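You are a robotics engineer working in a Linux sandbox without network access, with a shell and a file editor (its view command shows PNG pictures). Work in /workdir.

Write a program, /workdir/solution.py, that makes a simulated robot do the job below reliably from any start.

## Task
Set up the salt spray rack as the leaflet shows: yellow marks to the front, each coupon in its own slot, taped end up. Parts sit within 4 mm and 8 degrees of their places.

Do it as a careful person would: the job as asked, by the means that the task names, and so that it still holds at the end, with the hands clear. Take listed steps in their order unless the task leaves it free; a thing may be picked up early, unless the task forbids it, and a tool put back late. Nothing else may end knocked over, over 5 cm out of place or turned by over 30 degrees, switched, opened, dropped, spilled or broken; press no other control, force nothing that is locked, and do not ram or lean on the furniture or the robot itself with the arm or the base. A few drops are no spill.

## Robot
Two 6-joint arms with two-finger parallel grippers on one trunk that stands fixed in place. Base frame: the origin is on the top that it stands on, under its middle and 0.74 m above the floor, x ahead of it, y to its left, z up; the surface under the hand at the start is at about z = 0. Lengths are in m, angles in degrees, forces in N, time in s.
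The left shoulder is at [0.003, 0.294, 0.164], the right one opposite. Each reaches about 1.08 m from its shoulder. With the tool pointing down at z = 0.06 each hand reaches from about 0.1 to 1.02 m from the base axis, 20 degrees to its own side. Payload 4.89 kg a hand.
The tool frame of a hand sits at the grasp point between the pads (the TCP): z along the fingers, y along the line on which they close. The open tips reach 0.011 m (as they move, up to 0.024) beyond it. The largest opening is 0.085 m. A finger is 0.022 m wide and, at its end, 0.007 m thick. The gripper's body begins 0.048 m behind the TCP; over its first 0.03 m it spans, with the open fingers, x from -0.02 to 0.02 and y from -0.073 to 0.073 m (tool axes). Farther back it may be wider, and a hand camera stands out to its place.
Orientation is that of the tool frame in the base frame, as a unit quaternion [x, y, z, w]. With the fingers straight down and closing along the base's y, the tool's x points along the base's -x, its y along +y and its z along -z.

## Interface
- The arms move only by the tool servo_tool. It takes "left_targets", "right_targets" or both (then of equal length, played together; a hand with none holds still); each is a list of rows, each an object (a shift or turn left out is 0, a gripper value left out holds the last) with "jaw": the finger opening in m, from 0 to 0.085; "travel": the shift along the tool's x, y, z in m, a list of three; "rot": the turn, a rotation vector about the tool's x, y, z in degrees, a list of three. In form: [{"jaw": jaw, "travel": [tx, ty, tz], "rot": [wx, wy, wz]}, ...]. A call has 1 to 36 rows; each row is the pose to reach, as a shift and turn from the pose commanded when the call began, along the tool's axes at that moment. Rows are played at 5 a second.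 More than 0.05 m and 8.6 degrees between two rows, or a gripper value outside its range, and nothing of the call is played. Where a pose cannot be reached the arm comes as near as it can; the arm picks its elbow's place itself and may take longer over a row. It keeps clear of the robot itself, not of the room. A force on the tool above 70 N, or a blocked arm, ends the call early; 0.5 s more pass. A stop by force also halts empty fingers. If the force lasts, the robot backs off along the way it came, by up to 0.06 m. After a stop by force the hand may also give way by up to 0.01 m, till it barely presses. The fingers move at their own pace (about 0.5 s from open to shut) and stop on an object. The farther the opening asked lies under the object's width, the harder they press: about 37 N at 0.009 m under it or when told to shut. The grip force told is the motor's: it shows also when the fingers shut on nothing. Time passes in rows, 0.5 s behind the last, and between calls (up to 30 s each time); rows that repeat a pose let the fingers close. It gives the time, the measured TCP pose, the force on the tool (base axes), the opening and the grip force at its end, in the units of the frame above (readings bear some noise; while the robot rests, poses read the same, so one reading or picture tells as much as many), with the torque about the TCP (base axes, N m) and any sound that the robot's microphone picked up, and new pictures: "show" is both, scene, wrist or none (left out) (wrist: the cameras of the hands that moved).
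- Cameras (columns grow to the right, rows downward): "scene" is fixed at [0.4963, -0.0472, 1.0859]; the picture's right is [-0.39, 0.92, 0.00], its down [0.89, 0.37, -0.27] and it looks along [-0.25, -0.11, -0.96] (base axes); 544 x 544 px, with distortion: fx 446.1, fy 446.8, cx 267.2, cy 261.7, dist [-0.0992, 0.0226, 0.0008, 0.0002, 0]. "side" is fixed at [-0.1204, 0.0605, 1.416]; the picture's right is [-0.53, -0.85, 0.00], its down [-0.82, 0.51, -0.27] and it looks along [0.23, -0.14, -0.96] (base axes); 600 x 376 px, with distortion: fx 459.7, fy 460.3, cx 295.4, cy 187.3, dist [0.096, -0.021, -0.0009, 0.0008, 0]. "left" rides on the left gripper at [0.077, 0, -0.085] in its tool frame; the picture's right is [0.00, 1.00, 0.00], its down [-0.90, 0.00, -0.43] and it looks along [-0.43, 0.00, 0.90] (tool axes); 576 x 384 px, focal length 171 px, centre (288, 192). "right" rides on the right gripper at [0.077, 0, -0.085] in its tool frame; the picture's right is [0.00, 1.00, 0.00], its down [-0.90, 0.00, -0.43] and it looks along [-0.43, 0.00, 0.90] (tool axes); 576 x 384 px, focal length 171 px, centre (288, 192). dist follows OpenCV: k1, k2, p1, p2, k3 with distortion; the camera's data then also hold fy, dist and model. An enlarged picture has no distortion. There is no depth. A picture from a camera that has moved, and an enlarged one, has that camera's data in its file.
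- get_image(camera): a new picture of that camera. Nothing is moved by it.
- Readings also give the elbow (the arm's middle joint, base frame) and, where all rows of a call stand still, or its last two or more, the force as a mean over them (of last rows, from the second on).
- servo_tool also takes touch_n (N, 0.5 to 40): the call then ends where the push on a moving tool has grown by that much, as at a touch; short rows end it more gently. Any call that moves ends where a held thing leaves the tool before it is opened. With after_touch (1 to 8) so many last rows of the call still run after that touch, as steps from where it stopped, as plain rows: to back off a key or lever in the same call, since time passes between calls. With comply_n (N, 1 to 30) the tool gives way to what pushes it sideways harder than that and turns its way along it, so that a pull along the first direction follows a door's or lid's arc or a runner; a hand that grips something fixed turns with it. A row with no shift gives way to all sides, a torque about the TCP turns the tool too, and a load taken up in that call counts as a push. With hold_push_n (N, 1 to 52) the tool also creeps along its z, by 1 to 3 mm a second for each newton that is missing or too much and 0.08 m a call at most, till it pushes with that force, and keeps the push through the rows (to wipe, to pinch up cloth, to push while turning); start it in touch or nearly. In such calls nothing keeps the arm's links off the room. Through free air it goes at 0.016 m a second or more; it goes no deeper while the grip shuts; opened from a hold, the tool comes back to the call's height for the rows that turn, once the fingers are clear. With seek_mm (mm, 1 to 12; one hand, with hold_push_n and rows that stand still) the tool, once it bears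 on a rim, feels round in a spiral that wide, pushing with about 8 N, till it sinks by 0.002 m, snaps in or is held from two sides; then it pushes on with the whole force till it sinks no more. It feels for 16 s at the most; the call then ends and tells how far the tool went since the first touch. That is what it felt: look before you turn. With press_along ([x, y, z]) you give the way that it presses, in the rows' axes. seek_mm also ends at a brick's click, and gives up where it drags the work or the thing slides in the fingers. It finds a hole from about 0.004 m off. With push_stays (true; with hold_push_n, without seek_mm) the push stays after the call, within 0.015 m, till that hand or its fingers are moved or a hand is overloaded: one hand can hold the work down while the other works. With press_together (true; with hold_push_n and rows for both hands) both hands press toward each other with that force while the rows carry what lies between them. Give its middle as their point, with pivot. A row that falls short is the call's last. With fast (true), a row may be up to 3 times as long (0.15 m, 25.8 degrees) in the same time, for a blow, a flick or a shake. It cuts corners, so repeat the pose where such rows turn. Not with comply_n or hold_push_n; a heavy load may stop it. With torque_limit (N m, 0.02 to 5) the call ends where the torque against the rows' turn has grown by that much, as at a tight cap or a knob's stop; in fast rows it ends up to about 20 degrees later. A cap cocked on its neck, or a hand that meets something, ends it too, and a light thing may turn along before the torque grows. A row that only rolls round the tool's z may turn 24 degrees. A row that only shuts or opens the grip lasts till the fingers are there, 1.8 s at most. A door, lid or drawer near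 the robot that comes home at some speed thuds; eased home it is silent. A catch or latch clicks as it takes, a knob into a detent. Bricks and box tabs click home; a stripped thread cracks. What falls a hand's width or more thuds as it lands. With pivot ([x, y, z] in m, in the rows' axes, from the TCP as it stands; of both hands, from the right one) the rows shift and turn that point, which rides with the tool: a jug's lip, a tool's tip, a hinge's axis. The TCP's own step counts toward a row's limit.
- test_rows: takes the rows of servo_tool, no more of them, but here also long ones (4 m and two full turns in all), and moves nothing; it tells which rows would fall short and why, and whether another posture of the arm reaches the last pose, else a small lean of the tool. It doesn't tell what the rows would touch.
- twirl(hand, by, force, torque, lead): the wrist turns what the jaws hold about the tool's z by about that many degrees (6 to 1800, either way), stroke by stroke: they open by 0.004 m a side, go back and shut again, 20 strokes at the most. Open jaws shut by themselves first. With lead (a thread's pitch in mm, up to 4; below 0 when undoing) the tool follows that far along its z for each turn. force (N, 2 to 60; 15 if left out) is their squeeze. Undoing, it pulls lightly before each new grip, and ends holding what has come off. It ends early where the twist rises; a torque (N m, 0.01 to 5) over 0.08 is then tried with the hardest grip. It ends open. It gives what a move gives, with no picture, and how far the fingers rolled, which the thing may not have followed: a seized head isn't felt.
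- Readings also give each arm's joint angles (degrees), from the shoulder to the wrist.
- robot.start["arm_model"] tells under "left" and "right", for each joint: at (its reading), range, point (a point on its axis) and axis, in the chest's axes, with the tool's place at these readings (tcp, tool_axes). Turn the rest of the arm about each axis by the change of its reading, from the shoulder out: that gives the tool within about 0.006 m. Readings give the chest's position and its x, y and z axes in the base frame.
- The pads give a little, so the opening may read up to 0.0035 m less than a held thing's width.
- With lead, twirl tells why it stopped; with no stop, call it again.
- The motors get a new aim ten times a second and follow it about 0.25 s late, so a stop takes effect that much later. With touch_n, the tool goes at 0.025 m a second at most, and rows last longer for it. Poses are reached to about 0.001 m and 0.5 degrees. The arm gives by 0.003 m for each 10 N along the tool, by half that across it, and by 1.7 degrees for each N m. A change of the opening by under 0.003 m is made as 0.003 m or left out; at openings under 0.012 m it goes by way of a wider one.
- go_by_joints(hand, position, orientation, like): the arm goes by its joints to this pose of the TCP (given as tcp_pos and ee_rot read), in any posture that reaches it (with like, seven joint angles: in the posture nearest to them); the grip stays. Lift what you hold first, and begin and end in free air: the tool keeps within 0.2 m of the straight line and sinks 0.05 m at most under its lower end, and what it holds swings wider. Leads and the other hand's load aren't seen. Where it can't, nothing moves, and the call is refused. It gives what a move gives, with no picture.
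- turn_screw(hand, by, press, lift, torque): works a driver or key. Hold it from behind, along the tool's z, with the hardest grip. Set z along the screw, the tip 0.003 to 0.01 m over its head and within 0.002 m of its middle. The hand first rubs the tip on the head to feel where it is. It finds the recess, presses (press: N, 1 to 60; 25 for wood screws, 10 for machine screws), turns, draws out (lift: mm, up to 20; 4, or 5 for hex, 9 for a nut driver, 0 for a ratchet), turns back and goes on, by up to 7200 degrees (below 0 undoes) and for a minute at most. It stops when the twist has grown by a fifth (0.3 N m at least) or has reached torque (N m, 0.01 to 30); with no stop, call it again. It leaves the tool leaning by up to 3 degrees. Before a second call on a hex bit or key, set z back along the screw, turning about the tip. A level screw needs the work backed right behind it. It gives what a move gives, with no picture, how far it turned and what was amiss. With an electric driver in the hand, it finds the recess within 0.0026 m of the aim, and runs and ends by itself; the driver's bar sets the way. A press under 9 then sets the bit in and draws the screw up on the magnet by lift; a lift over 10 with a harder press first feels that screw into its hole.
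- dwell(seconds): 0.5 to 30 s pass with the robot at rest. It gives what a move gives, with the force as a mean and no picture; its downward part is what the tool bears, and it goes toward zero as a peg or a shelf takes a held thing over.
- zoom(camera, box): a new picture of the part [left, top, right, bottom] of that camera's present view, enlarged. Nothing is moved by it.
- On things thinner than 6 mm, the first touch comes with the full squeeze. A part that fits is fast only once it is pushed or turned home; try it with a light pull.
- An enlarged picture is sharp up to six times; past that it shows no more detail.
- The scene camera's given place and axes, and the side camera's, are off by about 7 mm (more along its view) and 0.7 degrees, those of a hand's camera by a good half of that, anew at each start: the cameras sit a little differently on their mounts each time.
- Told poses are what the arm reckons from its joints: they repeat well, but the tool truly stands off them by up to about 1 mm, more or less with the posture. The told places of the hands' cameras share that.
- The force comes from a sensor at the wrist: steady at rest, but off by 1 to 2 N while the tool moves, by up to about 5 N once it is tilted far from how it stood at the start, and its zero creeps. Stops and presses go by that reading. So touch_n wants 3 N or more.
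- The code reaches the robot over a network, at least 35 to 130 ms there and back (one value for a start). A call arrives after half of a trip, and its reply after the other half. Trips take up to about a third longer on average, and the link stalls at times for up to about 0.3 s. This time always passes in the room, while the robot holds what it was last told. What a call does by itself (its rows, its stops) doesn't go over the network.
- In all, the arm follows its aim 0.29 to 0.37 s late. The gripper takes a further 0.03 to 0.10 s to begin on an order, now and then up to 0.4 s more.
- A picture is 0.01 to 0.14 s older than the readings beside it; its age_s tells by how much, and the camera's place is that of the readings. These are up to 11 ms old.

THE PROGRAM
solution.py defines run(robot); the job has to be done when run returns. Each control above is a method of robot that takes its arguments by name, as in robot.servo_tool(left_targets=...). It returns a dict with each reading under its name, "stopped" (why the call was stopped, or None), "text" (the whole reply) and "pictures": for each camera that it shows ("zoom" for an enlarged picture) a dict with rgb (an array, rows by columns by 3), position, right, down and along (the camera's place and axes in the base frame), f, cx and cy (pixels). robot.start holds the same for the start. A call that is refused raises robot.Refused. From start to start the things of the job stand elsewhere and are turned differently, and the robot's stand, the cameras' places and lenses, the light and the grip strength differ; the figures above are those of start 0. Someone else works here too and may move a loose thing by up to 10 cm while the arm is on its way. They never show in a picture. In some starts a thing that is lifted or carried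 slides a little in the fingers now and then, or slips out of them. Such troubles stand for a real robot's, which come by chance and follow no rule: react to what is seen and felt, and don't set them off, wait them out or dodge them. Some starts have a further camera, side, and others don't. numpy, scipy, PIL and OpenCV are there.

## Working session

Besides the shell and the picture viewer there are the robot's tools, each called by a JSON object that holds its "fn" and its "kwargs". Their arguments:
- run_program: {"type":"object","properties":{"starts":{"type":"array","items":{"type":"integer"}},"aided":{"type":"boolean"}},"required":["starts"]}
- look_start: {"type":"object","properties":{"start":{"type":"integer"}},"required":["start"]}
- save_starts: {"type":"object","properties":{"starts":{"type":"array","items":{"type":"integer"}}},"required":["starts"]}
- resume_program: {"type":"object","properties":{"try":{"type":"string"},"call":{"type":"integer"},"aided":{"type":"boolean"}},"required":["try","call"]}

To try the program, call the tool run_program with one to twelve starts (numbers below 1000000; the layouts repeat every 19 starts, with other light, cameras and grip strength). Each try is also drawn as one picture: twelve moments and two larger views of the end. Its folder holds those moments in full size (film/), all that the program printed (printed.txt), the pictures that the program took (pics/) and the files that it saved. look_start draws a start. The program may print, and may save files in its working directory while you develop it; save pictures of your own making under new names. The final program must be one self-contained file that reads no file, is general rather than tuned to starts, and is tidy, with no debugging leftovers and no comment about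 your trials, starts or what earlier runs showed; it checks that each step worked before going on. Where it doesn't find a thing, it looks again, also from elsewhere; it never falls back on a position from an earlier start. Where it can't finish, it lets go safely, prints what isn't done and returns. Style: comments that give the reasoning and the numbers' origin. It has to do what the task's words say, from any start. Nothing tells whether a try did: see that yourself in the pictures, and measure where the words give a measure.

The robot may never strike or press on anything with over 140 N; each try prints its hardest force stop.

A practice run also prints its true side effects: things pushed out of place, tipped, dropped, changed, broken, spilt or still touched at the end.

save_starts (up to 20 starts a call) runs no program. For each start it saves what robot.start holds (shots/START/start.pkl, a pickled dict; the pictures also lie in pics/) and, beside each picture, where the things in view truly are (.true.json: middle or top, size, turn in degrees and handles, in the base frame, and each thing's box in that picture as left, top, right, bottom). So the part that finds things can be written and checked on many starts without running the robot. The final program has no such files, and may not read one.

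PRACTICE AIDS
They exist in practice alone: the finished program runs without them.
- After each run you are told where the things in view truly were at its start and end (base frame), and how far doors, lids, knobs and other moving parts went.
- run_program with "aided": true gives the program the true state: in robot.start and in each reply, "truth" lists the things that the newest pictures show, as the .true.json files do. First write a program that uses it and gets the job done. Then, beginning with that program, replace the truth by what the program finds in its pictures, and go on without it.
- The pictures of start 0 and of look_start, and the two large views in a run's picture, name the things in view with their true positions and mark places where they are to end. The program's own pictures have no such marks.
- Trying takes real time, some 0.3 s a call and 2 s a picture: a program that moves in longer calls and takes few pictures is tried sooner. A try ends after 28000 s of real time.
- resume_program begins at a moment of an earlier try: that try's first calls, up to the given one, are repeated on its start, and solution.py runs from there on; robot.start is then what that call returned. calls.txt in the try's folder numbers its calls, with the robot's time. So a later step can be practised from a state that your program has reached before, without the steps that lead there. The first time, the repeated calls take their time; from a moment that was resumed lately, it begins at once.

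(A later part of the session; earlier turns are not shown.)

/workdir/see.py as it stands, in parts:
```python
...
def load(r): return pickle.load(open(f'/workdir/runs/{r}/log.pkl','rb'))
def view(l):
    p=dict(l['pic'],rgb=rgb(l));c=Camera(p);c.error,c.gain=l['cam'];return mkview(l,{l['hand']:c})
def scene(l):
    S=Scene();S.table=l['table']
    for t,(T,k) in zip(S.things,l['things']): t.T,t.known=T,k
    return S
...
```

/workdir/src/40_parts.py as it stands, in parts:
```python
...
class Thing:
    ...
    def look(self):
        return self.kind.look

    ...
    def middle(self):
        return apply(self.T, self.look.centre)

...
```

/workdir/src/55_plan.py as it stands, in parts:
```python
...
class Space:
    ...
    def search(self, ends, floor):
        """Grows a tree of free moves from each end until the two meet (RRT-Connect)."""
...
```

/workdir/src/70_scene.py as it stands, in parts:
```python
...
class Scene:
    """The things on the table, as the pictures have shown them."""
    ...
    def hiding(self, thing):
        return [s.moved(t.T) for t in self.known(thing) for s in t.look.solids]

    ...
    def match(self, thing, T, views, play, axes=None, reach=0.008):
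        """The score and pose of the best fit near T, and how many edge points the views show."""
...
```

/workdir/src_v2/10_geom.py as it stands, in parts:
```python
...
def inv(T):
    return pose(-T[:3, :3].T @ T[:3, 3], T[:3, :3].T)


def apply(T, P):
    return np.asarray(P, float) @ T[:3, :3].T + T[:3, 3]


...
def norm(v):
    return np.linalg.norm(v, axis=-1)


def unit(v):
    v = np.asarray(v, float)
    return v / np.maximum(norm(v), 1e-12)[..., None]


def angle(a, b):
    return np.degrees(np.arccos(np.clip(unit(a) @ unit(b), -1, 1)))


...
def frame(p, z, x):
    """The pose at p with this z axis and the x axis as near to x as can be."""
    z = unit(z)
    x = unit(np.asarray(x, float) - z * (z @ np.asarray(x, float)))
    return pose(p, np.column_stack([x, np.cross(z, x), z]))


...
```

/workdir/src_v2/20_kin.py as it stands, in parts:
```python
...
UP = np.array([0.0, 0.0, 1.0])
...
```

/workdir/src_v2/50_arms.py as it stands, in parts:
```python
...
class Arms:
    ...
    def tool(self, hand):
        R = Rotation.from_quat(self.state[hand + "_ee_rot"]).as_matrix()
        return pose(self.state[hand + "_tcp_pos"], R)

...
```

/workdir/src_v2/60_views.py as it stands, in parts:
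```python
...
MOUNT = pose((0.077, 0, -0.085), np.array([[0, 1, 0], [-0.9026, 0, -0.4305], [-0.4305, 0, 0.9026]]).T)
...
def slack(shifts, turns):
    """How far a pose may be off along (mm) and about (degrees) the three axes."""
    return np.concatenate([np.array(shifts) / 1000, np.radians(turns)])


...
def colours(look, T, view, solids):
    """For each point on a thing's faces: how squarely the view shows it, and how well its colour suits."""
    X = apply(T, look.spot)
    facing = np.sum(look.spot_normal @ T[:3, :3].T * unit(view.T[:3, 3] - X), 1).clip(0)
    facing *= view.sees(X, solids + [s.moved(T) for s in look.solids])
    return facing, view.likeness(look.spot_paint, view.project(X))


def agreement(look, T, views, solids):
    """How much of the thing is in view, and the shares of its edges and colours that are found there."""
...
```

```bash
cd /workdir; cat src/80_planner.py src/90_job.py
```

```text
# ------------------------------------------------------------------ choosing how to move a part
LIFT = 0.04  # parts and fingers are drawn out this far; the deepest seat is 27 mm
Move = namedtuple("Move", "cost thing hand grasp pick put place")


def way_out(T):
    """A part that stands is drawn out along its own axis, any other straight up."""
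    return T[:3, 2] if T[2, 2] > 0.85 else UP


class Place:
    """A part is let in `depth` deep to the pose T, and comes to rest at `settled`.

    Both are in the frame of `holder`: a thing, the part in another place, or None for the robot's."""

    def __init__(self, kind, holder, T, depth=0.0, settled=None):
        self.kind, self.holder, self.depth, self.part = kind, holder, depth, None
        self.T, self.settled = T, T if settled is None else settled

    def under(self):
        return self.holder.part if isinstance(self.holder, Place) else self.holder

    def ready(self):
        return self.holder is None or (self.under() is not None and self.under().known)

    def filled(self):
        return self.part is not None and self.part.known

    def goal(self):
        return self.T if self.holder is None else self.under().T @ self.T

    def rest(self):
        return self.goal() @ inv(self.T) @ self.settled


class Planner:
    """Chooses hand and grasp for a part in the scene as it is now; `failed` counts tries that went wrong."""

    def __init__(self, body, thing, failed, swings=None):
        self.body, self.scene, self.thing, self.failed = body, body.scene, thing, failed
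        self.solids, self.swings, self.memory = self.scene.obstacles(thing), swings or body.swings(), {}

    def ways(self, hand, grasp, T):
        """The tool poses for a grasp of the part at T, one for each turn that leaves the part the same,
        with their postures and what their lean and their lack of room cost."""
        key = hand, grasp, T.tobytes()
        if key not in self.memory:
            tools = T @ self.thing.kind.alike @ grasp.T
            room = np.where(tools[:, 2, 2] < -0.25, FAR, -1)  # the hand leans by 75 degrees at most
            shares = (0, 0.2, 0.5, 1)
            back = tools[:, None] @ np.array([shift(z=-k * LIFT) for k in shares])
            out = np.array([pose(k * LIFT * way_out(T)) for k in shares]) @ tools[:, None]
            for paths, jaw in ((back, grasp.width + PLAY), (out, grasp.width)):
                ok = room > 0
                if ok.any():
                    space = Space(hand, jaw, self.solids, self.scene.table, self.swings[hand])
                    room[ok] = np.minimum(room[ok], space.room(paths[ok]))
            ok = room > 0.0012
            tools, room = tools[ok], room[ok]
            cost = 3 * np.maximum(1 - room / 0.004, 0) + np.maximum(1 - room / 0.012, 0) + 2 * (1 + tools[:, 2, 2])
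            self.memory[key] = tools, solve_arm(hand, tools), cost
        return self.memory[key]

    def vacant(self, place):
        """Whether the part's way into a place is free of other parts."""
        G = place.goal()
        P, r = carried(np.array([pose(k * LIFT * way_out(G)) @ G for k in (0, 0.5, 1)]), self.thing.kind.spheres)
        return clearance(self.scene.obstacles(self.thing, place.under(), *self.scene.things[:4]), P, r).min() > -0.001

    def move(self, T, place):
        """The cheapest way to take the part from the pose T to a place, or None."""
        best = None
        for grasp in self.thing.kind.grasps if self.vacant(place) else ():
            if best and grasp.cost + 0.5 >= best.cost:
                break
            for hand in HANDS:
                picks, q1, cost1 = self.ways(hand, grasp, T)
                if not len(picks):
                    continue
                puts, q2, cost2 = self.ways(hand, grasp, place.goal())
                if not len(puts):
                    continue
                cost = (grasp.cost + self.failed[self.thing, hand, grasp] + 0.5 * self.failed[self.thing, hand] + cost2 + 0.5 * norm((q1[:, None] - q2) * SWEEP)
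                        + (cost1 + 0.2 * norm((q1 - self.body.joints(hand)) * SWEEP))[:, None])
                i, j = np.unravel_index(cost.argmin(), cost.shape)
                if not best or cost[i, j] < best.cost:
                    best = Move(cost[i, j], self.thing, hand, grasp, picks[i], puts[j], place)
        return best

    def stops(self):
        """Places where the part can be put down and taken anew: holders of the stand, free spots of the table."""
        scene, kind, X = self.scene, self.thing.kind, self.thing.middle()
        if kind in COUPONS and scene.stand.known:
            for T in sorted(scene.vacant_holders(), key=lambda T: norm(T[:3, 3] - X)):
                yield Place(kind, scene.stand, inv(scene.stand.T) @ T, HOLDER_DEPTH)
        near, far, right, left = scene.table
        P = np.stack(np.meshgrid(np.arange(near + 0.12, far - 0.1, 0.02), np.arange(right + 0.1, left - 0.1, 0.02), 0.02), -1)
        P = P.reshape(-1, 3)
        room = np.min([s.distance(P) for s in self.solids + [s.moved(np.eye(4), 0.05) for s in (*MAST, *FOOT.values())]], 0)
        merit = np.where(room > kind.look.size + 0.015, np.minimum(room, 0.13) - 0.1 * norm(P - X), -np.inf)
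        for _ in range(4):
            spot = P[merit.argmax()]
            if np.isinf(merit.max()):
                return
            merit[norm(P - spot) < 0.15] = -np.inf
            for T in kind.rests:
                centred = shift(*-apply(T, kind.look.centre)[:2]) @ T
                for yaw in (0,) if kind.round and T[2, 2] > 0.9 else range(0, 360, 45):
                    yield Place(kind, None, flat(*spot[:2], yaw) @ centred)

    def direct(self, T, places):
        return cheapest(self.move(T, place) for place in places)

    def detour(self, places, later=None):
        """The move to a stop from which this planner, or a `later` one, gets the part on to one of the places."""
        found = []
        for stop in self.stops():
            first = self.move(self.thing.T, stop)
            onward = first and (later or self).direct(stop.goal(), places)
            if onward:
                found.append(first._replace(cost=first.cost + onward.cost))
            if len(found) == 6:
                break
        return cheapest(found)


def cheapest(moves):
    return min(filter(None, moves), key=lambda move: move.cost, default=None)


# ------------------------------------------------------------------ the job
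# Forces (N) that count as a touch: well over the sensor's drift, and too little to harm a part.
TOUCH, SNAG = 7, 15
# Told to shut this far under a part's width, the jaws press with their full force.
SQUEEZE = 0.012
# Where a part that has met the rim of its seat is tried next (m, across its axis).
NUDGES = 0.0013 * np.array([(0, 0), (0, 0), (1, 0), (-1, 0), (0, 1), (0, -1), (1, 1), (-1, -1), (1, -1), (-1, 1)])


def leaflet_steps(base):
    """What the leaflet shows, step by step; left and right are as seen from the base's yellow front.

    Combs go in with their yellow marks to the front. Their slots lean back by 20 degrees,
    and a coupon tips 3 degrees farther in its slot."""
    pockets = [Place(COMB, base, shift(x, 0, PLATE_Z), 0.007) for x in (-POCKET_X, POCKET_X)]
    sockets = [Place(COLLECTOR, base, shift(x, 0, PLATE_Z), 0.016) for x in (-SOCKET_X, SOCKET_X)]
    rows = [[Place(kind, pocket, shift(0, y - 0.0036, 0.006) @ turn("x", -20), 0.021,
                   shift(0, y - 0.004, 0.0055) @ turn("x", -23)) for kind, pocket in zip(COUPONS[i:], pockets)]
            for i, y in ((0, 0.03), (2, 0), (4, -0.03))]
    return [pockets, *rows, sockets, [Place(FUNNEL, socket, shift(z=0.048), 0.027) for socket in sockets]]


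def square(X, reach):
    return X[0] - reach, X[0] + reach, X[1] - reach, X[1] + reach


class Job(Body):
    def __init__(self, robot):
        super().__init__(robot)
        self.steps = leaflet_steps(self.scene.base)
        self.places = [place for step in self.steps for place in step]
        self.failed, self.missed = Counter(), Counter()

    # -------------------------------------------------------------- knowing where things are
    def survey(self):
        """Finds the table and what stands on it, and with that how the two cameras truly sit."""
        scene = self.scene
        for hand in HANDS:
            self.line(hand, shift(z=max(0.4 - self.tool(hand)[2, 3], 0)) @ self.tool(hand), rest=2)
        views = [self.look(hand) for hand in HANDS]
        for times in (2, 3):
            scene.table = table_extent(views)
            views = self.sweep(times, views)
            scene.table = table_extent(views)
            scene.take_stock(views)
            self.may_swing = True
        for thing in (scene.leaflet, scene.base, scene.stand):
            if not thing.known:
                raise Trouble(f"the {thing.name} is not in view")
        close = [view for hand in HANDS[::-1] for thing in (scene.base, scene.stand)
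                 for view in self.around(thing.points(), 0.32, 2, [hand], subject=thing, margin=0.05)]
        calibrate(scene.known(), views + close, scene.hiding)
        scene.tell_ends(scene.base, close)
        scene.sort_coupons(close)

    def hints(self, thing):
        """Poses that a lost thing is likely to be in: where it was, or in a seat made for it."""
        hints = [thing.T] if thing.T is not None else []
        hints += [p.rest() for p in self.places if p.kind is thing.kind and p.ready() and not p.filled()]
        return hints + (self.scene.vacant_holders() if thing.kind in COUPONS and self.scene.stand.known else [])

    def search(self, thing):
        """Looks for a lost thing round where it was, then all over the table; tells whether it was found."""
        scene = self.scene
        if thing.T is not None:
            X = thing.middle()
            views = self.around(patch(X, 0.13), 0.34, 3, slopes=(55, 68, 80))
            scene.review(views, X)
            if scene.find(thing, views, square(X, 0.22), self.hints(thing), True) and self.inspect(thing):
                return True
        return scene.find(thing, self.sweep(), scene.table, self.hints(thing), True) and self.inspect(thing)

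    def inspect(self, thing):
        """Settles from close by how a thing lies that has been seen roughly; tells whether it is there."""
        scene, X = self.scene, thing.middle()
        views = self.around(thing.points(), 0.17 + 1.2 * thing.look.size, 3, subject=thing, margin=0.035)
        if not views:  # it is checked when the hand comes for it
            return True
        thing.known = False
        scene.review(views, X)
        if scene.find(thing, views, square(X, 0.04), self.hints(thing), True):
            scene.tell_ends(thing, views)
            thing.known = scene.refit(thing, views, ANYHOW)
        self.judge(thing, views)
        return thing.known

    def judge(self, thing, views):
        """Notes which of its places a part that has just been measured is in; tells whether it is in one."""
        for place in self.places:
            if place.part is thing:
                place.part = None
        for place in self.places:
            if place.kind is thing.kind and thing.known and place.ready() and within(thing.kind, thing.T, place.rest(), 0.015, 15):
                self.scene.refit(place.under(), views, None)
                # Stricter than the task's 4 mm and 8 degrees: a comb with an end on the rim is 3.5 mm high and 4 degrees off.
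                D = thing.middle() - apply(place.rest(), thing.look.centre)
                if D[2] < 0.0025 and within(thing.kind, thing.T, place.rest(), 0.004, 3.5 if thing.kind is COMB else 6):
                    place.part = thing
                    self.scene.put(thing, place.rest())
                    return True
        return False

    def refit_base(self, views):
        """Measures the base anew, and takes the parts in it along; tells whether it is there."""
        base = self.scene.base
        base.known = self.scene.refit(base, views)
        for place in self.places:
            if place.filled() and place.ready():
                self.scene.put(place.part, place.rest())
        return base.known

    def see_load(self, also=()):
        """Measures how the held part sits now; returns the view, which also shows the points `also`."""
        grip = self.grip
        hand, thing = grip.hand, grip.thing
        if self.jaw(hand) < grip.width - SQUEEZE / 2:
            self.lose()
            raise Trouble(f"the {thing.name} has slipped out")
        view = self.look(hand, np.vstack([thing.points(), *also]), 0.02)
        T = self.scene.refit_held(thing, self.tool(hand), view)
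        if T is None:
            raise Trouble(f"the {thing.name} is not seen between the fingers")
        thing.T, grip.T = T, inv(T) @ self.tool(hand)
        view.robot += thing.solids()
        return view

    # -------------------------------------------------------------- moving a part
    def stand_off(self, hand, T, jaw):
        """The pose straight behind T that has the tips clear of loose things, as far as there is room."""
        poses = np.array([T @ shift(z=-d) for d in np.arange(0, 0.101, 0.01)])
        room = Space(hand, jaw, self.scene.obstacles(), self.scene.table).room(np.stack([poses[:1].repeat(len(poses), 0), poses], 1))
        for i in range(1, len(poses)):
            if room[i] < min(room[0] - 0.002, 0.001) or room[i] < -0.5:
                return poses[i - 1]
            if i * 0.01 >= LIFT and apply(poses[i], (0, 0, tip_reach(jaw)))[2] > OVER_LOOSE:
                break
        return poses[i]

    def withdraw(self, hand):
        self.line(hand, self.stand_off(hand, self.tool(hand), self.jaw(hand)), 0.015, rest=2)

    def pick(self, move):
        """Takes a part up; tells False, with nothing touched, if it does not lie quite as planned for."""
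        scene, thing, hand, grasp = self.scene, move.thing, move.hand, move.grasp
        jaw, planned = min(grasp.width + PLAY, OPEN), thing.T
        hover = self.stand_off(hand, move.pick, jaw)
        self.set_jaw(hand, jaw)
        if not self.travel(hand, hover, [move.pick, move.put, self.stand_off(hand, move.put, jaw)]):
            raise Trouble(f"there is no way to the {thing.name}")
        known = scene.known()
        scene.review([self.look(hand)], thing.middle())
        views = [self.look(hand, thing.points())]
        thing.known = scene.refit(thing, views)
        if thing.known:
            scene.tell_ends(thing, views)
        if scene.known() != known or not within(thing.kind, thing.T, planned, 0.004, 5):
            return False

        def aim():
            return min(thing.T @ thing.kind.alike @ grasp.T, key=lambda T: gap(T, move.pick)[1])

        self.settle(hand, aim() @ inv(move.pick) @ hover)
        if self.line(hand, aim(), 0.005, touch=TOUCH):
            thing.known = False
            raise Trouble(f"the fingers met something on their way to the {thing.name}")
        self.settle(hand, aim())
        thing.known = scene.refit(thing, views + [self.look(hand, thing.points())], AT_REST)
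        if not thing.known:
            raise Trouble(f"the {thing.name} is not between the fingers")
        if grasp.skim and self.line(hand, shift(z=-0.007) @ self.tool(hand), 0.001, touch=TOUCH):
            # The tips swing forward as they shut; they are to end just on the surface.
            advance = (tip_reach(grasp.width) - tip_reach(jaw)) * -self.tool(hand)[2, 2]
            self.line(hand, shift(z=0.8 * advance) @ self.tool(hand))
        self.set_jaw(hand, grasp.width - SQUEEZE)
        # The jaws centre the part between them.
        T = inv(thing.T) @ self.tool(hand)
        self.grip, thing.known = Grip(hand, thing, grasp.width, T @ shift(y=(inv(T) @ inv(thing.T) @ aim())[1, 3])), False
        if abs(self.jaw(hand) - grasp.width) > 0.005:
            self.lose()
            raise Trouble(f"the jaws did not shut on the {thing.name} as they should")
        if self.line(hand, pose(LIFT * way_out(thing.T)) @ self.tool(hand), 0.005, rest=2, touch=SNAG):
            raise Trouble(f"the {thing.name} is caught on something")
        self.see_load()
        return True

    def put(self, place):
        """Takes the held part to a place, lets it in and sees how it has come to rest."""
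        scene, grip = self.scene, self.grip
        hand, thing = grip.hand, grip.thing
        tools, Q, cost = Planner(self, thing, self.failed).ways(hand, grip, place.goal())
        if not len(tools):
            raise Trouble(f"the {thing.name} does not fit in as it is held")
        chosen = tools[np.argmin(cost + 0.5 * norm((Q - self.joints(hand)) * SWEEP))]
        spin = inv(place.goal()) @ chosen @ inv(grip.T)

        def at(height, nudge=(0, 0)):
            return pose(height * way_out(place.goal())) @ place.goal() @ shift(*nudge) @ spin @ grip.T

        def height():
            return (thing.T[:3, 3] - place.goal()[:3, 3]) @ way_out(place.goal())

        def measure():
            views.append(self.see_load([patch(place.goal()[:3, 3], 0.04)]))
            if place.holder:
                place.under().known = scene.refit(place.under(), views[-2:], None)
            if not place.ready():
                raise Trouble(f"the {place.under().name} is not where it was")

        if not self.travel(hand, at(LIFT), [chosen]):
            raise Trouble(f"there is no way to carry the {thing.name}")
        views = [self.see_load([patch(place.goal()[:3, 3], 0.04)]), self.look(hand)]
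        views[1].robot += thing.solids()
        scene.review(views[1:], place.goal()[:3, 3])
        if place in self.places and not self.refit_base(views) or not place.ready():
            raise Trouble("the rack is not as it was")
        for nudge in NUDGES:
            self.settle(hand, at(place.depth + 0.008))
            measure()
            self.settle(hand, at(place.depth + 0.004, nudge))
            # The arm gives by 2 mm before the touch is felt, and the part may have slid up a little.
            touched = self.line(hand, at(-0.007, nudge), 0.002, touch=TOUCH)
            if not touched or height() > 0.0025:
                self.see_load()
            if touched and height() < 0.0025:
                break
            self.line(hand, pose((place.depth + 0.008 - height()) * way_out(place.goal())) @ self.tool(hand), 0.008)
        else:
            if place.holder:
                place.under().known = False
            raise Trouble(f"the {thing.name} does not go in")
        self.grip = None
        scene.put(thing, place.rest())
        self.set_jaw(hand, grip.width + PLAY)
        self.withdraw(hand)
        views = [self.look(hand, thing.points(), 0.03)]
        seen = scene.refit(thing, views, ANYHOW)
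        scene.tell_ends(thing, views)
        if not (seen and self.judge(thing, views)):
            self.inspect(thing)

    def put_aside(self):
        """Puts the held part down at the first stop that suits the grip."""
        self.see_load()
        planner = Planner(self, self.grip.thing, self.failed)
        for stop in planner.stops():
            if planner.vacant(stop) and len(planner.ways(self.grip.hand, self.grip, stop.goal())[0]):
                return self.put(stop)
        raise Trouble("there is nowhere to put it")

    def recover(self):
        """Frees the hand after trouble. A part that cannot be put aside is lowered till it touches."""
        hand = self.busy
        if self.grip:
            with suppress(Trouble):
                self.put_aside()
        if self.grip:
            with suppress(Trouble):
                self.line(hand, shift(z=0.015 - self.tool(hand)[2, 3]) @ self.tool(hand), 0.005, touch=TOUCH)
            self.lose()
        self.withdraw(hand)
        self.call("dwell", seconds=2)  # what has fallen comes to rest

    # -------------------------------------------------------------- the steps
    def waiting(self, places):
        """The loose parts that could go into these places now, each with those that are for its kind."""
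        pairs = [(thing, [p for p in places if p.kind is thing.kind and p.ready() and not p.filled()])
                 for thing in self.scene.known(*(p.part for p in self.places))]
        return [(thing, own) for thing, own in pairs if own]

    def rescue(self, move):
        """A part in the rack may bar a shoulder. If the move would so cut another part off, the move that gets it nearer."""
        now, then = self.swings(), self.swings(move)
        if all(then[hand][0] <= now[hand][0] + 2 and then[hand][1] >= now[hand][1] - 2 for hand in HANDS):
            return None
        for thing, own in self.waiting(self.places):
            later = Planner(self, thing, self.failed, then)
            if thing is not move.thing and not (later.direct(thing.T, own) or later.detour(own)):
                first = Planner(self, thing, self.failed).detour(own, later)
                if first:
                    return first
        return None

    def advance(self, places):
        """Makes the easiest move that brings a part to one of the places, or nearer to it."""
        jobs = [(Planner(self, thing, self.failed), own) for thing, own in self.waiting(places)]
        move = (cheapest(planner.direct(planner.thing.T, own) for planner, own in jobs)
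                or cheapest(planner.detour(own) for planner, own in jobs))
        if not move:
            # It may have been misjudged, or be missing: all that this step needs is looked for anew.
            self.missed.clear()
            for planner, _ in jobs:
                planner.thing.known = False
            raise Trouble(f"there is no {places[0].kind.name} that can be taken")
        move = self.rescue(move) or move
        tried = (move.thing, move.hand), (move.thing, move.hand, move.grasp)
        self.failed.update(tried)
        if self.pick(move):
            self.put(move.place)
        else:
            self.failed.subtract(dict.fromkeys(tried, 0.8))

    def check(self):
        """Looks the finished rack over from all sides; a part that is in doubt counts as lost."""
        scene = self.scene
        views = self.around(np.vstack([p.part.points() for p in self.places]), 0.36, 4, subject=scene.base)
        self.refit_base(views)
        for thing in scene.parts:
            score, T, _ = scene.match(thing, thing.T, views, ANYHOW)
            thing.known = score >= LIKELY and within(thing.kind, T, thing.T, 0.004, 7)
        return all(place.filled() for place in self.places)

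    def work(self):
        """Does one more piece of the job; tells whether all of it is done."""
        if self.scene.stand.kind is FULL_STAND:
            self.survey()
        for thing in self.scene.things:
            if not thing.known and self.missed[thing] < 2 and not self.search(thing):
                self.missed[thing] += 1
        for step in self.steps:
            places = [place for place in step if not place.filled()]
            if places:
                self.advance(places)
                return False
        return self.check()

    def run(self):
        done, shaken, most, patience = False, False, 0, PATIENCE
        while not done and patience:
            try:
                if shaken:
                    shaken = False
                    self.recover()
                done = self.work()
            except Trouble as trouble:
                print(f"Trouble: {trouble}.")
                shaken = True
            filled = sum(place.filled() for place in self.places)
            most, patience = max(most, filled), PATIENCE if filled > most else patience - 1
        if self.scene.table is not None:
            with suppress(Trouble):
                if shaken:
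                    self.recover()
                self.park(self.busy, self.parks(other(self.busy), [self.tool(other(self.busy))]))
        missing = [place.kind.name for place in self.places if not place.filled()]
        print(f"Not in place: {', '.join(missing)}." if missing else "The rack is set up.")


PATIENCE = 14  # tries without one more part in its place, before the job is given up


def run(robot):
    Job(robot).run()
```

```bash
cd /workdir; ls runs | tail -20; cat lg.sh; for r in runs/008* runs/016*; do echo $r; grep -h SLID $r/log.txt | cut -c1-150 | head -14; done
```

```text
006_start7
007_start0
007_start12
008_start0
008_start12
008_start17
008_start8
009_start7
010_start7
011_start7
012_start7
013_start7
014_start7
015_start7
016_start14
016_start16
016_start17
016_start2
016_start6
016_start9
#!/bin/bash
# lg.sh run from to: the log without routine lines
grep -v "refit -> .* ok" runs/$1/log.txt | sed 's/\[[0-9]*, [0-9]*, [0-9]*, [0-9]*, [0-9]*[0-9, ]*\]/[..]/' | awk -v a=${2:-0} -v b=${3:-99999} '$1+0>=a && $1+0<=b && $1 ~ /^[0-9]/' | cut -c1-${W:-150}
runs/008_start0
 663.1   held 0.71 [112] SLID [-0.9  0.2  2.9] [-0.5  0.5 -0.3]  [ 0.6  0.3 -0.9] true tilt 0 yaw 63
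runs/008_start12
 209.5   held 0.87 [42] SLID [-2.   0.1  3.9] [ 0.2 -2.9  0. ]  [ 1.1  1.1 -1.5] true tilt 17 yaw -88
 298.6   held 0.68 [57] SLID [-0.3  0.8 15.7] [-0.2  0.5  0. ]  [-0.1 -0.4 -0.8] true tilt 0 yaw -77
runs/008_start17
 377.6   held 0.53 [58] SLID [-9.5 -0.6 -4.5] [ -0.1 -15.2  -0.3]  [ 1.6 -9.6  1. ] true tilt 20 yaw -175
 401.6   held 0.67 [63] SLID [ 2.4  0.3 -2.2] [0.  0.1 0. ]  [  0.4 -10.   -1.1] true tilt 5 yaw -175
 412.8   held 0.73 [65] SLID [ 3.6  0.2 -3.8] [ 0.1 -0.1 -0.1]  [ 0.1 -9.4  1.6] true tilt 5 yaw -174
 417.8   held 0.77 [66] SLID [-2.3  0.3  2.4] [-0.2  0.  -0.1]  [  0.7 -10.   -0.8] true tilt 5 yaw -174
 423.6   held 0.72 [67] SLID [ 2.2  0.1 -2.6] [-0.  -0.1 -0.1]  [ 0.4 -9.4  1.7] true tilt 5 yaw -175
 428.7   held 0.76 [68] SLID [-3.1 -0.2  2.9] [ 0.  -0.1  0.1]  [  0.7 -10.4  -2.2] true tilt 4 yaw -174
 434.6   held 0.74 [69] SLID [ 3.   0.2 -3.1] [-0.1 -0.  -0. ]  [  0.6 -10.    1.8] true tilt 4 yaw -175
 445.4   held 0.61 [71] SLID [-5.2  0.1  5.2] [ 0.  -0.  -0.1]  [  1.6 -12.3  -5.6] true tilt 3 yaw -175
 456.3   held 0.77 [73] SLID [ 3.8  0.1 -3.3] [0.1 0.1 0.1]  [ 0.6 -9.9  1.6] true tilt 3 yaw -174
 461.3   held 0.73 [74] SLID [-5.6 -0.8  5.4] [ 0.1 -0.1 -0. ]  [  0.3 -12.8  -5.3] true tilt 3 yaw -175
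 472.7   held 0.67 [76] SLID [ 2.8  0.8 -2.8] [-0.1 -0.1 -0.2]  [  1.  -11.1  -1.6] true tilt 3 yaw -175
 490.9   held 0.77 [80] SLID [ 2.8 -0.1 -3. ] [ 0.1 -0.1  0.1]  [ 0.4 -9.6  1.8] true tilt 3 yaw -175
 496.8    held 0.61 [81] SLID [-11.6  -0.   11.4] [0.  0.1 0.1]  [  8.8  -4.2 -18.1] true tilt 17 yaw -114
 501.4    held 0.67 [83] SLID [ 7.2  0.2 -7. ] [-0.2  0.  -0.1]  [ 9.4 -4.4 -7.3] true tilt 17 yaw -114
runs/008_start8
 483.0   held 0.61 [84] SLID [-1.4 -0.2  3.2] [-0.9  2.3 -0.6]  [-1.4 -3.  -4.9] true tilt 21 yaw 164
 491.9   held 0.28 [85] SLID [  4.3   0.2 -12.4] [ 0.9 -3.8 -0.2]  [0.6 1.7 7.1] true tilt 23 yaw 163
 499.5   held 0.54 [86] SLID [-2.9 -0.   9.1] [0.1 1.5 0.8]  [-0.4 -1.3 -1.7] true tilt 19 yaw 164
runs/016_start14
1008.2   held 0.51 [196] SLID [-9.9 -0.4  9.7] [ 0.2 -6.1 -0.1]  [-12.1  -2.5  -6.3] true tilt 20 yaw 5
1019.9   held 0.51 [199] SLID [ 4.1  0.2 -3.6] [-0.3  2.5 -0.3]  [-8.7 -1.9 -5.5] true tilt 21 yaw 6
1027.1   held 0.49 [200] SLID [-2.7 -0.8  2.6] [ 0.3 -1.7  1.7]  [-11.5  -2.3  -8.5] true tilt 21 yaw 5
1034.1   held 0.50 [201] SLID [ 3.8 -0.  -3.6] [0.3 2.3 0.1]  [-6.9 -1.  -4.9] true tilt 20 yaw 7
1041.0   held 0.44 [202] SLID [ 7.8  0.4 -7.8] [-0.   4.4  0.1]  [1.9 1.8 0.3] true tilt 21 yaw 7
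1055.2   held 0.50 [204] SLID [-8.5 -0.4  8.4] [ 0.2 -4.9 -0.1]  [-9.1 -0.9 -5.4] true tilt 20 yaw 5
1068.8   held 0.46 [206] SLID [ 5.3  0.7 -5.2] [-0.4  3.3 -0.2]  [-0.5  0.2 -0.6] true tilt 21 yaw 7
runs/016_start16
runs/016_start17
 412.1   held 0.55 [60] SLID [-9.2  0.  -2.3] [  0.2 -13.2   0.6]  [ 8.2 -3.3 -2.4] true tilt 0 yaw -114
 443.7   held 0.60 [66] SLID [-4.4 -0.6  0.5] [ 0.1  0.5 -0. ]  [  1.5 -13.2  -2.2] true tilt 1 yaw -175
 621.6   held 0.76 [93] SLID [5.1 0.4 5. ] [ 0.2 10.2  0.4]  [-6.7  3.2  0.6] true tilt 1 yaw -114
 748.4   held 0.51 [114] SLID [-4.1  0.2  4.5] [ 0.  -1.3 -0.4]  [-5.2 -1.5 -2.2] true tilt 20 yaw 5
 753.1   held 0.54 [116] SLID [ 4.1 -0.1 -4.4] [-0.   1.6  0. ]  [ 0.3  0.4 -0.3] true tilt 20 yaw 5
 806.3   held 0.55 [122] SLID [ 1.5  0.2 -3.2] [ 0.  12.5 -0.4]  [3.2 1.3 0.5] true tilt 20 yaw 5
 813.8   held 0.56 [124] SLID [-11.5  -0.2  -4.4] [ 0.1 -0.7  0.3]  [-0.4  4.6 11.9] true tilt 23 yaw 0
 820.1   held 0.53 [125] SLID [-4.5  0.  -5.7] [ 0.2  1.7 -0.1]  [ 4.9  5.3 13.3] true tilt 30 yaw -3
 839.6   held 0.49 [128] SLID [-7.3  0.3  1.7] [-0.3 -1.6 -0.5]  [ 3.7  3.8 10.9] true tilt 32 yaw -5
 845.5   held 0.51 [129] SLID [ 1.1 -0.1  8.5] [ 0.4 -0.9  0.8]  [-1.8  1.4  3.4] true tilt 34 yaw -6
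 850.8   held 0.49 [130] SLID [-4.5  0.2 -7.2] [-0.5  1.3 -0.5]  [ 1.   4.3 11.1] true tilt 33 yaw -5
 860.7   held 0.56 [132] SLID [3.9 0.1 4.4] [ 0.2 -1.5  0.3]  [1.7 1.7 3. ] true tilt 34 yaw -6
 867.5   held 0.57 [133] SLID [-3.   0.2  1.8] [-0.4  0.3  0.1]  [-1.9  1.5  3.6] true tilt 34 yaw -6
 872.9   held 0.53 [134] SLID [ 2.4 -0.3 -2. ] [0.3 0.1 0. ]  [1.9 2.2 3.3] true tilt 34 yaw -6
runs/016_start2
 804.9   held 0.49 [151] SLID [-7.2  1.3 15.3] [ -0.7 -13.9   0. ]  [ -5.3  -9.9 -12.4] true tilt 20 yaw 77
 812.2   held 0.63 [153] SLID [ 4.1 -0.2 -0.6] [-0.1  2.1 -0.4]  [ -4.4  -2.7 -14.1] true tilt 25 yaw 72
 819.3   held 0.51 [154] SLID [ 3.8 -0.3 -3.8] [ 0.6  4.  -0.1]  [ -2.6   0.6 -11. ] true tilt 24 yaw 72
 836.6   held 0.45 [157] SLID [ 6.3  0.  -7.7] [-0.7  3.9 -0.7]  [ 0.4  3.3 -5.4] true tilt 22 yaw 73
 843.0   held 0.50 [158] SLID [ -1.7  -0.6 -12.5] [0.6 2.2 0.6]  [5.2 3.2 6.5] true tilt 21 yaw 74
 849.6   held 0.40 [159] SLID [-1.3  0.2  4.1] [-0.1  1.   0. ]  [3.5 1.3 2.8] true tilt 21 yaw 76
 863.1   held 0.44 [161] SLID [-8.5  1.3 19.2] [ -0.4 -16.5  -0.7]  [ -5.  -10.6 -13. ] true tilt 21 yaw 77
runs/016_start6
 394.3   held 0.78 [78] SLID [ 0.  -0.5 22.3] [-0.5  1.4 -0.5]  [ 0.2 -0.7 -1.6] true tilt 0 yaw -57
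 563.6   held 0.60 [103] SLID [ 0.5 -0.1  6.6] [-0.   0.3  0.3]  [-1.8  0.2 -0.7] true tilt 20 yaw -146
 939.1   held 0.68 [162] SLID [-0.3  0.1 -3.2] [-0.1 -0.1  0.3]  [-1.1  0.3 -0.3] true tilt 0 yaw 106
runs/016_start9
```

```bash
cd /workdir; cat vd.py; cat see.py; cat sv.py; cat fake.py
```

```text
# vision development helpers
from dev import *
import time,sys,os
for f in sorted(glob.glob('/workdir/src/*.py')): exec(compile(open(f).read(),f,'exec'))
KINDS={k.name:k for k in (LEAFLET,BASE,STAND,REST,COMB,FUNNEL,COLLECTOR,*COUPONS)};LOOKS={n:k.look for n,k in KINDS.items()};COLOURS=[k.name for k in COUPONS]
RUNS=['006_start%d'%i for i in (0,1,4,5,6,7,10,11,13,15,18,22)]+['005_start12','005_start3']
def kname(n):
    for k in COLOURS:
        if n.startswith(k+' '): return k
    return [k for k in ('stand','comb','collector','rest','funnel','base','leaflet') if k in n][0]
def tpose(t):
    k=kname(t['name']);c=t['centre']
    if t['tilt']>2: return None
    return flat(c[0],c[1],t['yaw'],t['foot_top_z'][0])
def mkview(l,cams):
    h=l['hand'];sp=hand_spheres(l['w'])
    rob=[Solid(l['T']@shift(*s[:3]),(0,0,0),s[3],True) for s in sp[:-3]]+arm_solids(h,l['q'][h],[],.01)[:7]+arm_solids(other(h),l['q'][other(h)],hand_spheres(OPEN),.01)+MAST
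    v=View(dict(l['pic'],rgb=rgb(l)),cams[h],l['T'],rob);v.l=l;return v
def draw(v,items,solids=(),gain=1.25):
    im=np.clip(v.rgb*gain,0,255).astype('u1').copy()
    for look,T in items:
        e=Edges(v,look,T,list(solids),.001)
        if len(e.X):
            ok=np.max(e.merit*np.exp(-.5*(e.offset/1.3)**2),1)/e.full
            for u,o in zip(v.project(e.X),ok): cv2.circle(im,tuple((u*16).round().astype(int)),14,(0,255,0) if o>.4 else (255,0,255),-1,cv2.LINE_AA,4)
    return im
def whitebal(L,cams):
    for h in HANDS:
        px=np.vstack([rgb(l)[::4,::4].reshape(-1,3) for l in L if l['hand']==h and l['tag'].startswith('survey')]).astype(float)
        c=colour(px);m=(c[:,0]<-.4)&(c[:,1]>.1)&(c[:,2]>4.1)
        cams[h].gain=TABLE_RGB/np.median(px[m],0)
class Th:
    def __init__(s,name,T): s.name=name;s.look=LOOKS[name];s.T=T
    def solids(s): return [x.moved(s.T) for x in s.look.solids]
def err(c): return np.r_[c.error[:3,3]*1e3,rotvec(c.error)].round(2)
def world0(L):
    W=[]
    for l in L:
        if not l['tag'].startswith('survey'): break
        for t in l['truth']:
            T=tpose(t);k=kname(t['name'])
            if T is not None and not any(w.name==k and norm(w.T[:3,3]-T[:3,3])<.01 for w in W): W.append(Th(k,T))
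    return W
def hider(W): return lambda t:[s for w in W if w is not t and norm(w.T[:2,3]-t.T[:2,3])<.3+w.look.size for s in w.solids()]
def calibrated(r):
    L=loadlog(r);c=pickle.load(open(f'runs/{r}/cal.pkl','rb'));cams={h:Camera() for h in HANDS}
    for h in HANDS: cams[h].error,cams[h].gain=c['cams'][h]
    return L,cams,c
# see.py run id id ...: draws logged views with the things as the program had them at the next view
from vd import *
def load(r): return pickle.load(open(f'/workdir/runs/{r}/log.pkl','rb'))
def view(l):
    p=dict(l['pic'],rgb=rgb(l));c=Camera(p);c.error,c.gain=l['cam'];return mkview(l,{l['hand']:c})
def scene(l):
    S=Scene();S.table=l['table']
    for t,(T,k) in zip(S.things,l['things']): t.T,t.known=T,k
    return S
if __name__=='__main__':
    L=load(sys.argv[1]);ims=[]
    for a in sys.argv[2:]:
        i=int(a.rstrip('r'));v=view(L[i]);S=scene(L[i])
        im=draw(v,[] if a.endswith('r') else [(t.look,t.T) for t in S.things if t.T is not None],S.hiding(None));cv2.putText(im,a,(5,20),0,.7,(255,255,255),2);ims.append(im)
    mont(ims,'v/a.png',min(3,len(ims)))
# offline survey on logged views
from see import *
import re
def surveyviews(r,n=None):
    L=load(r);txt=open(f'runs/{r}/log.txt').read()
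    n=n or int(txt.split('find -> leaflet')[1].split(']')[0].split(',')[-1])+1
    cams={}
    for l in L[:n]:
        c=cams.setdefault(l['hand'],Camera(dict(l['pic'],rgb=rgb(l))))
    V=[]
    for l in L[:n]: cams[l['hand']].gain=l['cam'][1];V.append(mkview(l,cams))
    return L,V
def world(L):
    W=[]
    for l in L[:45]:
        for k,xs in l['truth'].items():
            for x in xs:
                if not any(n==k and norm(np.array(y['centre'])-x['centre'])<.02 for n,y in W): W.append((k,x))
    return W
def errof(t,W):
    c=[x for n,x in W if n==t.name]
    if not c or t.T is None: return '?'
    p=t.T[:2,3];x=min(c,key=lambda x:norm(p-x['centre'][:2]));d=norm(p-x['centre'][:2])*1e3;a=(yaw_of(t.T)-x['yaw']+90)%180-90
    return f"{d:.0f}"+('' if t.kind.round or abs(a)<2 else f"/{a:.0f}d")
def go(r):
    L,V=surveyviews(r);W=world(L);S=Scene();S.table=table_extent(V);out=[];t0=time.time()
    S.stand.kind=FULL_STAND;S.stand.look=FULL_STAND.look
    for kinds in ((FUNNEL,),(LEAFLET,BASE),(FULL_STAND,REST,COMB,COLLECTOR)):
        for t in S.things:
            if t.kind in kinds:
                ok=S.find(t,V,S.table);out.append(f"{t.name[:4]} "+(f"{S.match(t,t.T,V,None,reach=.001)[0]:.2f} {errof(t,W)}" if ok else '--'))
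        calibrate(S.known(),V,S.hiding)
    print(r,f'{time.time()-t0:.0f}s',' | '.join(out),flush=True)
if __name__=='__main__':
    from multiprocessing import Pool
    with Pool(2) as p: p.map(go,sys.argv[1:],1)
# a kinematic stand-in for the robot with perfect sight, to check plans without the simulator
from dev import *
import sys,time,os
def go(arg):
    i,seed=arg;G={'__name__':'x'};os.environ['DEVLOG']=f'/workdir/v/fake{i}_{seed}.txt'
    exec(compile(open('solution.py').read(),'solution.py','exec'),G);globals().update({k:v for k,v in G.items() if k not in('start','truth','__name__')})
    class Fake:
        class Refused(Exception): pass
        def __init__(s,i):
            s.start=start(i);s.st={k:v for k,v in s.start.items() if k not in('pictures','truth')};s.width=None
        def servo_tool(s,**k):
            for h in HANDS:
                if h+'_targets' in k:
                    rows=k[h+'_targets'];assert len(rows)<=36
                    T0=pose(s.st[h+'_tcp_pos'],Rotation.from_quat(s.st[h+'_ee_rot']).as_matrix());last=np.eye(4)
                    for r in rows:
                        D=small([*r.get('travel',(0,0,0)),*np.radians(r.get('rot',(0,0,0)))]);g=gap(last,D);assert g[0]<=.05 and g[1]<=8.6,g;last=D
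                        if 'jaw' in r: s.st[h+'_gripper_width']=s.width if s.width and r['jaw']<s.width else r['jaw']
                    T=T0@last;s.st[h+'_tcp_pos']=T[:3,3];s.st[h+'_ee_rot']=Rotation.from_matrix(T[:3,:3]).as_quat();q=solve_arm(h,T)[0]
                    if np.isnan(q).any():
                        lo,hi=G['Q_LOW'].copy(),G['Q_HIGH'].copy();G['Q_LOW']-=4;G['Q_HIGH']+=4;q=solve_arm(h,T)[0];G['Q_LOW'][:]=lo;G['Q_HIGH'][:]=hi;assert not np.isnan(q).any()
                    s.st[h+'_joint angles']=np.insert(q,2,0);s.st['time_s']+=.5+len(rows)*.2
            return dict(s.st,stopped=None)
        def dwell(s,**k): return dict(s.st,stopped=None)
    f=Fake(i);tr=truth(i);COLOURS=[k.name for k in COUPONS];W=[(G['_kn'](t['name']),flat(*t['centre'][:2],t['yaw'],t['foot_top_z'][0])) for t in tr]
    cs=[T for n,T in W if n in COLOURS]
    if not any(n=='stand' for n,T in W): W.append(('stand',flat(*np.mean([T[:2,3] for T in cs],0),yaw_of(cs[0]))))
    rest=[T for n,T in W if n=='rest'];tab=TABLES[i]
    def look(s,h,points=None,margin=.015):
        G['_D']['pics'].append(0);c=s.cameras[h];T=s.tool(h)@MOUNT;b=c.part(None if points is None else apply(inv(T),points),margin);z=576/(b[2]-b[0])
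        p=dict(f=171*z,cx=(288-b[0])*z,cy=(192-b[1])*z,right=T[:3,0],down=T[:3,1],along=T[:3,2],rgb=np.zeros((384,576,3),'u1'))
        return View(p,c,s.tool(h),arm_solids(h,s.joints(h),[],.01)[:-1]+MAST+arm_solids(other(h),s.joints(other(h)),[],.01))
    Body.look=look;G['table_extent']=lambda v:tab;G['calibrate']=lambda *a:None
    Scene.match=lambda s,t,T,*a,**k:(G['_D'].update(score=.7) or .7,T,100);Scene.tell_ends=lambda *a:None;Scene.refit_held=lambda s,t,*a:t.T
    def find(s,t,*a,**k):
        if t.T is not None and (t.name not in COLOURS or abs(t.T[2,3]-.009)>1e-4): s.put(t,t.T);return True
        for n,T in W:
            if n==t.name and all(not o.known or norm(o.T[:3,3]-T[:3,3])>.001 for o in s.things): s.put(t,T);return True
        return False
    Scene.find=find;Scene.sort_coupons=lambda s,v:(setattr(s.stand,'kind',STAND),[find(s,t) for t in s.lost()])
    pk=Job.pick
    def pick(s,m):
        f.width=m.grasp.width
        return pk(s,m)
    Job.pick=pick;ln=Arms.line
    def line(s,h,T,step=.03,rest=0,touch=None):
        if step==.002: ln(s,h,pose(.007*unit(s.tool(h)[:3,3]-T[:3,3]))@T);return True
        return ln(s,h,T,step,rest,touch)
    Arms.line=line
    if seed: SCRAMBLE(G,seed)
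    t=time.time();out=[];G['print']=lambda *a,**k:print(*a,**k) if 'file' in k else out.append(' '.join(map(str,a)))
    G['run'](f);L=open(os.environ['DEVLOG']).read().split('\n')
    picks=' '.join(f"{w[2][:4]}:{w[3][0]}{w[5]}"+('F' if w[7]=='w4' else '')+('D' if 'DETOUR' in w else '') for w in map(str.split,L) if len(w)>6 and w[1]=='pick')
    print(i,seed,f"{time.time()-t:.0f}s {f.st['time_s']:.0f}",picks,[o for o in out if 'set up' not in o],'NOROUTE'*any('NO ROUTE' in l for l in L),flush=True)
TABLES=pickle.load(open('tables.pkl','rb'))
def SCRAMBLE(G,seed):
    # after the survey, lays one part down somewhere at random near its way to the rack
    Job=G['Job'];adv=Job.advance;rng=np.random.default_rng(seed);which=rng.integers(12);st={'n':0}
    def advance(s,places):
        if sum(p.filled() for p in s.places)==which and not st['n']:
            st['n']=1;t=[t for t in s.scene.known(*[p.part for p in s.places]) if t.kind is places[0].kind][0];a,b=t.middle(),places[0].goal()[:3,3]
            rests=t.kind.rests+([pose((0,0,.026))@turn('x',180)] if t.kind is COMB else [])
            for _ in range(500):
                X=a+rng.uniform()*(b-a)+rng.normal(0,.04,3);R=rests[rng.integers(len(rests))];T=flat(*X[:2],rng.uniform(0,360))@R
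                P=apply(T,t.look.spot)
                if min(x.distance(P).min() for x in s.scene.obstacles(t)+MAST+list(FOOT.values()))>.001 and P[:,0].max()<s.scene.table[1] and P[:,0].min()>s.scene.table[0]: s.scene.put(t,T);G['_say']('SCRAMBLED',t.name,T.round(2).tolist());break
        return adv(s,places)
    Job.advance=advance
if __name__=='__main__':
    from multiprocessing import Pool
    args=[tuple(map(int,(a+':0').split(':')[:2])) for a in sys.argv[1:]]
    with Pool(2,maxtasksperchild=1) as p: p.map(go,args,1)
```

```bash
cd /workdir; sed -i 's/S=Scene();S.table=l\[.table.\]$/S=Scene();S.table=l["table"];S.stand.kind=STAND/' see.py; grep -n "S=Scene" see.py
cat > hb.py <<'EOF'
# benchmark of refit_held on logged views
from see import *
import re
def cases(r):
    L=load(r);out=[];grip=None
    for line in open(f'runs/{r}/log.txt'):
        w=line.split()
        if len(w)>3 and w[1]=='pick' and w[2]!='->': name,hand,grip=w[2],w[3],None;g=w[6]+w[7]
        if len(w)>3 and w[1]=='held':
            i=int(re.search(r'\[(\d+)\]',line).group(1));l=L[i];S=scene(l)
            t=min((t for t in S.things if t.name==name and t.T is not None),key=lambda t:norm(t.middle()-l['T'][:3,3]))
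            if grip is None: grip=inv(t.T)@l['T']
            T=l['T']@inv(grip);c=l['truth'].get(name)
            if not c: continue
            X=apply(T,t.look.centre);x=min(c,key=lambda x:norm(X-x['centre']))
            if norm(X-x['centre'])<.0028 and abs(angle(T[:3,2],UP)-x['tilt'])<2.5:
                eye=apply(inv(T),(l['T']@MOUNT)[:3,3])-t.look.centre
                out.append((r,i,S.things.index(t),T,g,np.degrees(np.arcsin(abs(unit(eye)[1]))),l))
    return out
if __name__=='__main__':
    C=[c for r in sorted(glob.glob('runs/008*')+glob.glob('runs/016*')) for c in cases(r[5:])]
    pickle.dump(C,open('hb.pkl','wb'));print(len(C))
    names=[t.name for t in Scene().things]
    print(Counter((names[c[2]] if c[2]<10 else 'coupon',c[4].split('w')[1],int(c[5]//10*10) if c[2]>=10 else 0) for c in C))
EOF
export OMP_NUM_THREADS=1; python3 hb.py
```

```text
7:    S=Scene();S.table=l["table"];S.stand.kind=STAND
395
Counter({('coupon', '50', 30): 104, ('comb', '58', 0): 62, ('coupon', '50', 0): 56, ('collector', '32', 0): 51, ('funnel', '56', 0): 47, ('coupon', '4', 0): 34, ('coupon', '50', 50): 9, ('coupon', '50', 10): 8, ('coupon', '50', 80): 6, ('coupon', '50', 70): 6, ('coupon', '50', 40): 6, ('coupon', '50', 60): 3, ('coupon', '50', 20): 3})
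```

```bash
cd /workdir; cat > hb2.py <<'EOF'
from see import *
C=pickle.load(open('hb.pkl','rb'))
def go(c):
    r,i,k,T,g,a,l=c;v=view(l);S=scene(l);t=S.things[k];tool=l['T']
    down=unit(tool[2,1]*tool[:3,1]-UP);axes=frame(tool[:3,3],down,tool[:3,1])
    s,T1,n=S.match(t,T,[v],slack((.7,.7,1),(.7,.7,.7)),axes,.003)
    due,e,col=agreement(t.look,T1,[v],S.hiding(t))
    f,su=colours(t.look,T1,v,S.hiding(t));m=f>.25
    return f"{r[4:]} {i} {t.name} {g} view {a:.0f} score {s:.2f} due {due:.0f} edges {e:.2f} col {col:.2f} n {f.sum():.1f} steep {f[m]@su[m]/max(f[m].sum(),1e-9):.2f} n {f[m].sum():.1f}"
from multiprocessing import Pool
with Pool(2) as p: print('\n'.join(p.map(go,[c for c in C if c[2]>=10 and c[5]<20][::3])))
EOF
export OMP_NUM_THREADS=1; python3 hb2.py
```

```text
start17 57 nickel g6w50 view 8 score 0.68 due 76 edges 0.69 col 0.98 n 20.4 steep 0.99 n 7.7
start17 61 nickel g6w50 view 8 score 0.49 due 67 edges 0.69 col 0.71 n 20.4 steep 1.00 n 7.7
start17 64 nickel g6w50 view 8 score 0.40 due 78 edges 0.63 col 0.63 n 20.6 steep 0.99 n 7.7
start17 67 nickel g6w50 view 8 score 0.47 due 65 edges 0.70 col 0.68 n 20.9 steep 0.99 n 7.7
start17 70 nickel g6w50 view 8 score 0.42 due 78 edges 0.66 col 0.63 n 21.6 steep 1.00 n 7.7
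start17 73 nickel g6w50 view 8 score 0.40 due 65 edges 0.68 col 0.58 n 21.8 steep 1.00 n 7.9
start17 76 nickel g6w50 view 8 score 0.39 due 79 edges 0.64 col 0.61 n 22.0 steep 1.00 n 7.9
start17 79 nickel g6w50 view 8 score 0.44 due 68 edges 0.71 col 0.62 n 22.0 steep 0.99 n 9.2
start17 83 nickel g6w50 view 8 score 0.61 due 75 edges 0.64 col 0.96 n 21.9 steep 0.99 n 7.9
start17 86 nickel g6w50 view 8 score 0.57 due 75 edges 0.58 col 0.99 n 22.0 steep 1.00 n 8.1
start17 89 nickel g6w50 view 8 score 0.61 due 76 edges 0.63 col 0.96 n 21.9 steep 1.00 n 7.9
start17 92 nickel g6w50 view 8 score 0.56 due 76 edges 0.56 col 0.99 n 22.0 steep 1.00 n 8.1
start17 95 nickel g6w50 view 8 score 0.62 due 76 edges 0.65 col 0.95 n 21.9 steep 0.99 n 7.9
start17 98 nickel g6w50 view 8 score 0.56 due 77 edges 0.57 col 0.99 n 22.0 steep 1.00 n 7.9
start17 101 nickel g6w50 view 8 score 0.64 due 76 edges 0.66 col 0.96 n 21.9 steep 1.00 n 7.9
start8 82 black g4w50 view 17 score 0.54 due 80 edges 0.65 col 0.83 n 30.4 steep 0.83 n 26.8
start8 86 black g4w50 view 17 score 0.47 due 69 edges 0.57 col 0.82 n 30.1 steep 0.81 n 26.5
start14 190 nickel g43w4 view 0 score 0.52 due 67 edges 0.68 col 0.76 n 7.7 steep 0.76 n 7.4
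start14 198 black g37w4 view 0 score 0.36 due 63 edges 0.61 col 0.59 n 8.3 steep 0.61 n 8.0
start14 201 black g37w4 view 0 score 0.32 due 52 edges 0.55 col 0.58 n 8.0 steep 0.58 n 8.0
start14 204 black g37w4 view 0 score 0.38 due 63 edges 0.65 col 0.59 n 8.7 steep 0.60 n 8.6
start16 157 black g37w4 view 0 score 0.43 due 65 edges 0.69 col 0.62 n 8.1 steep 0.62 n 7.9
start17 60 purple g6w50 view 7 score 0.36 due 77 edges 0.53 col 0.68 n 20.2 steep 0.97 n 7.7
start17 64 purple g6w50 view 7 score 0.31 due 81 edges 0.54 col 0.56 n 20.0 steep 1.00 n 7.7
start17 83 black g6w50 view 9 score 0.52 due 80 edges 0.63 col 0.83 n 24.5 steep 0.99 n 12.6
start17 94 red g15w50 view 9 score 0.24 due 78 edges 0.45 col 0.54 n 17.2 steep 1.00 n 7.8
start17 113 black g43w4 view 0 score 0.53 due 69 edges 0.69 col 0.77 n 7.4 steep 0.78 n 7.3
start17 121 nickel g81w4 view 1 score 0.49 due 61 edges 0.74 col 0.66 n 5.9 steep 0.65 n 5.6
start2 150 black g37w4 view 0 score 0.37 due 68 edges 0.57 col 0.65 n 9.0 steep 0.71 n 8.0
start2 154 black g37w4 view 0 score 0.35 due 66 edges 0.54 col 0.64 n 9.1 steep 0.72 n 8.0
start2 157 black g37w4 view 0 score 0.49 due 61 edges 0.69 col 0.71 n 8.0 steep 0.71 n 8.0
start2 160 black g37w4 view 0 score 0.29 due 59 edges 0.46 col 0.63 n 9.0 steep 0.69 n 8.0
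start9 156 black g29w50 view 18 score 0.52 due 80 edges 0.69 col 0.75 n 34.1 steep 0.75 n 34.1
```

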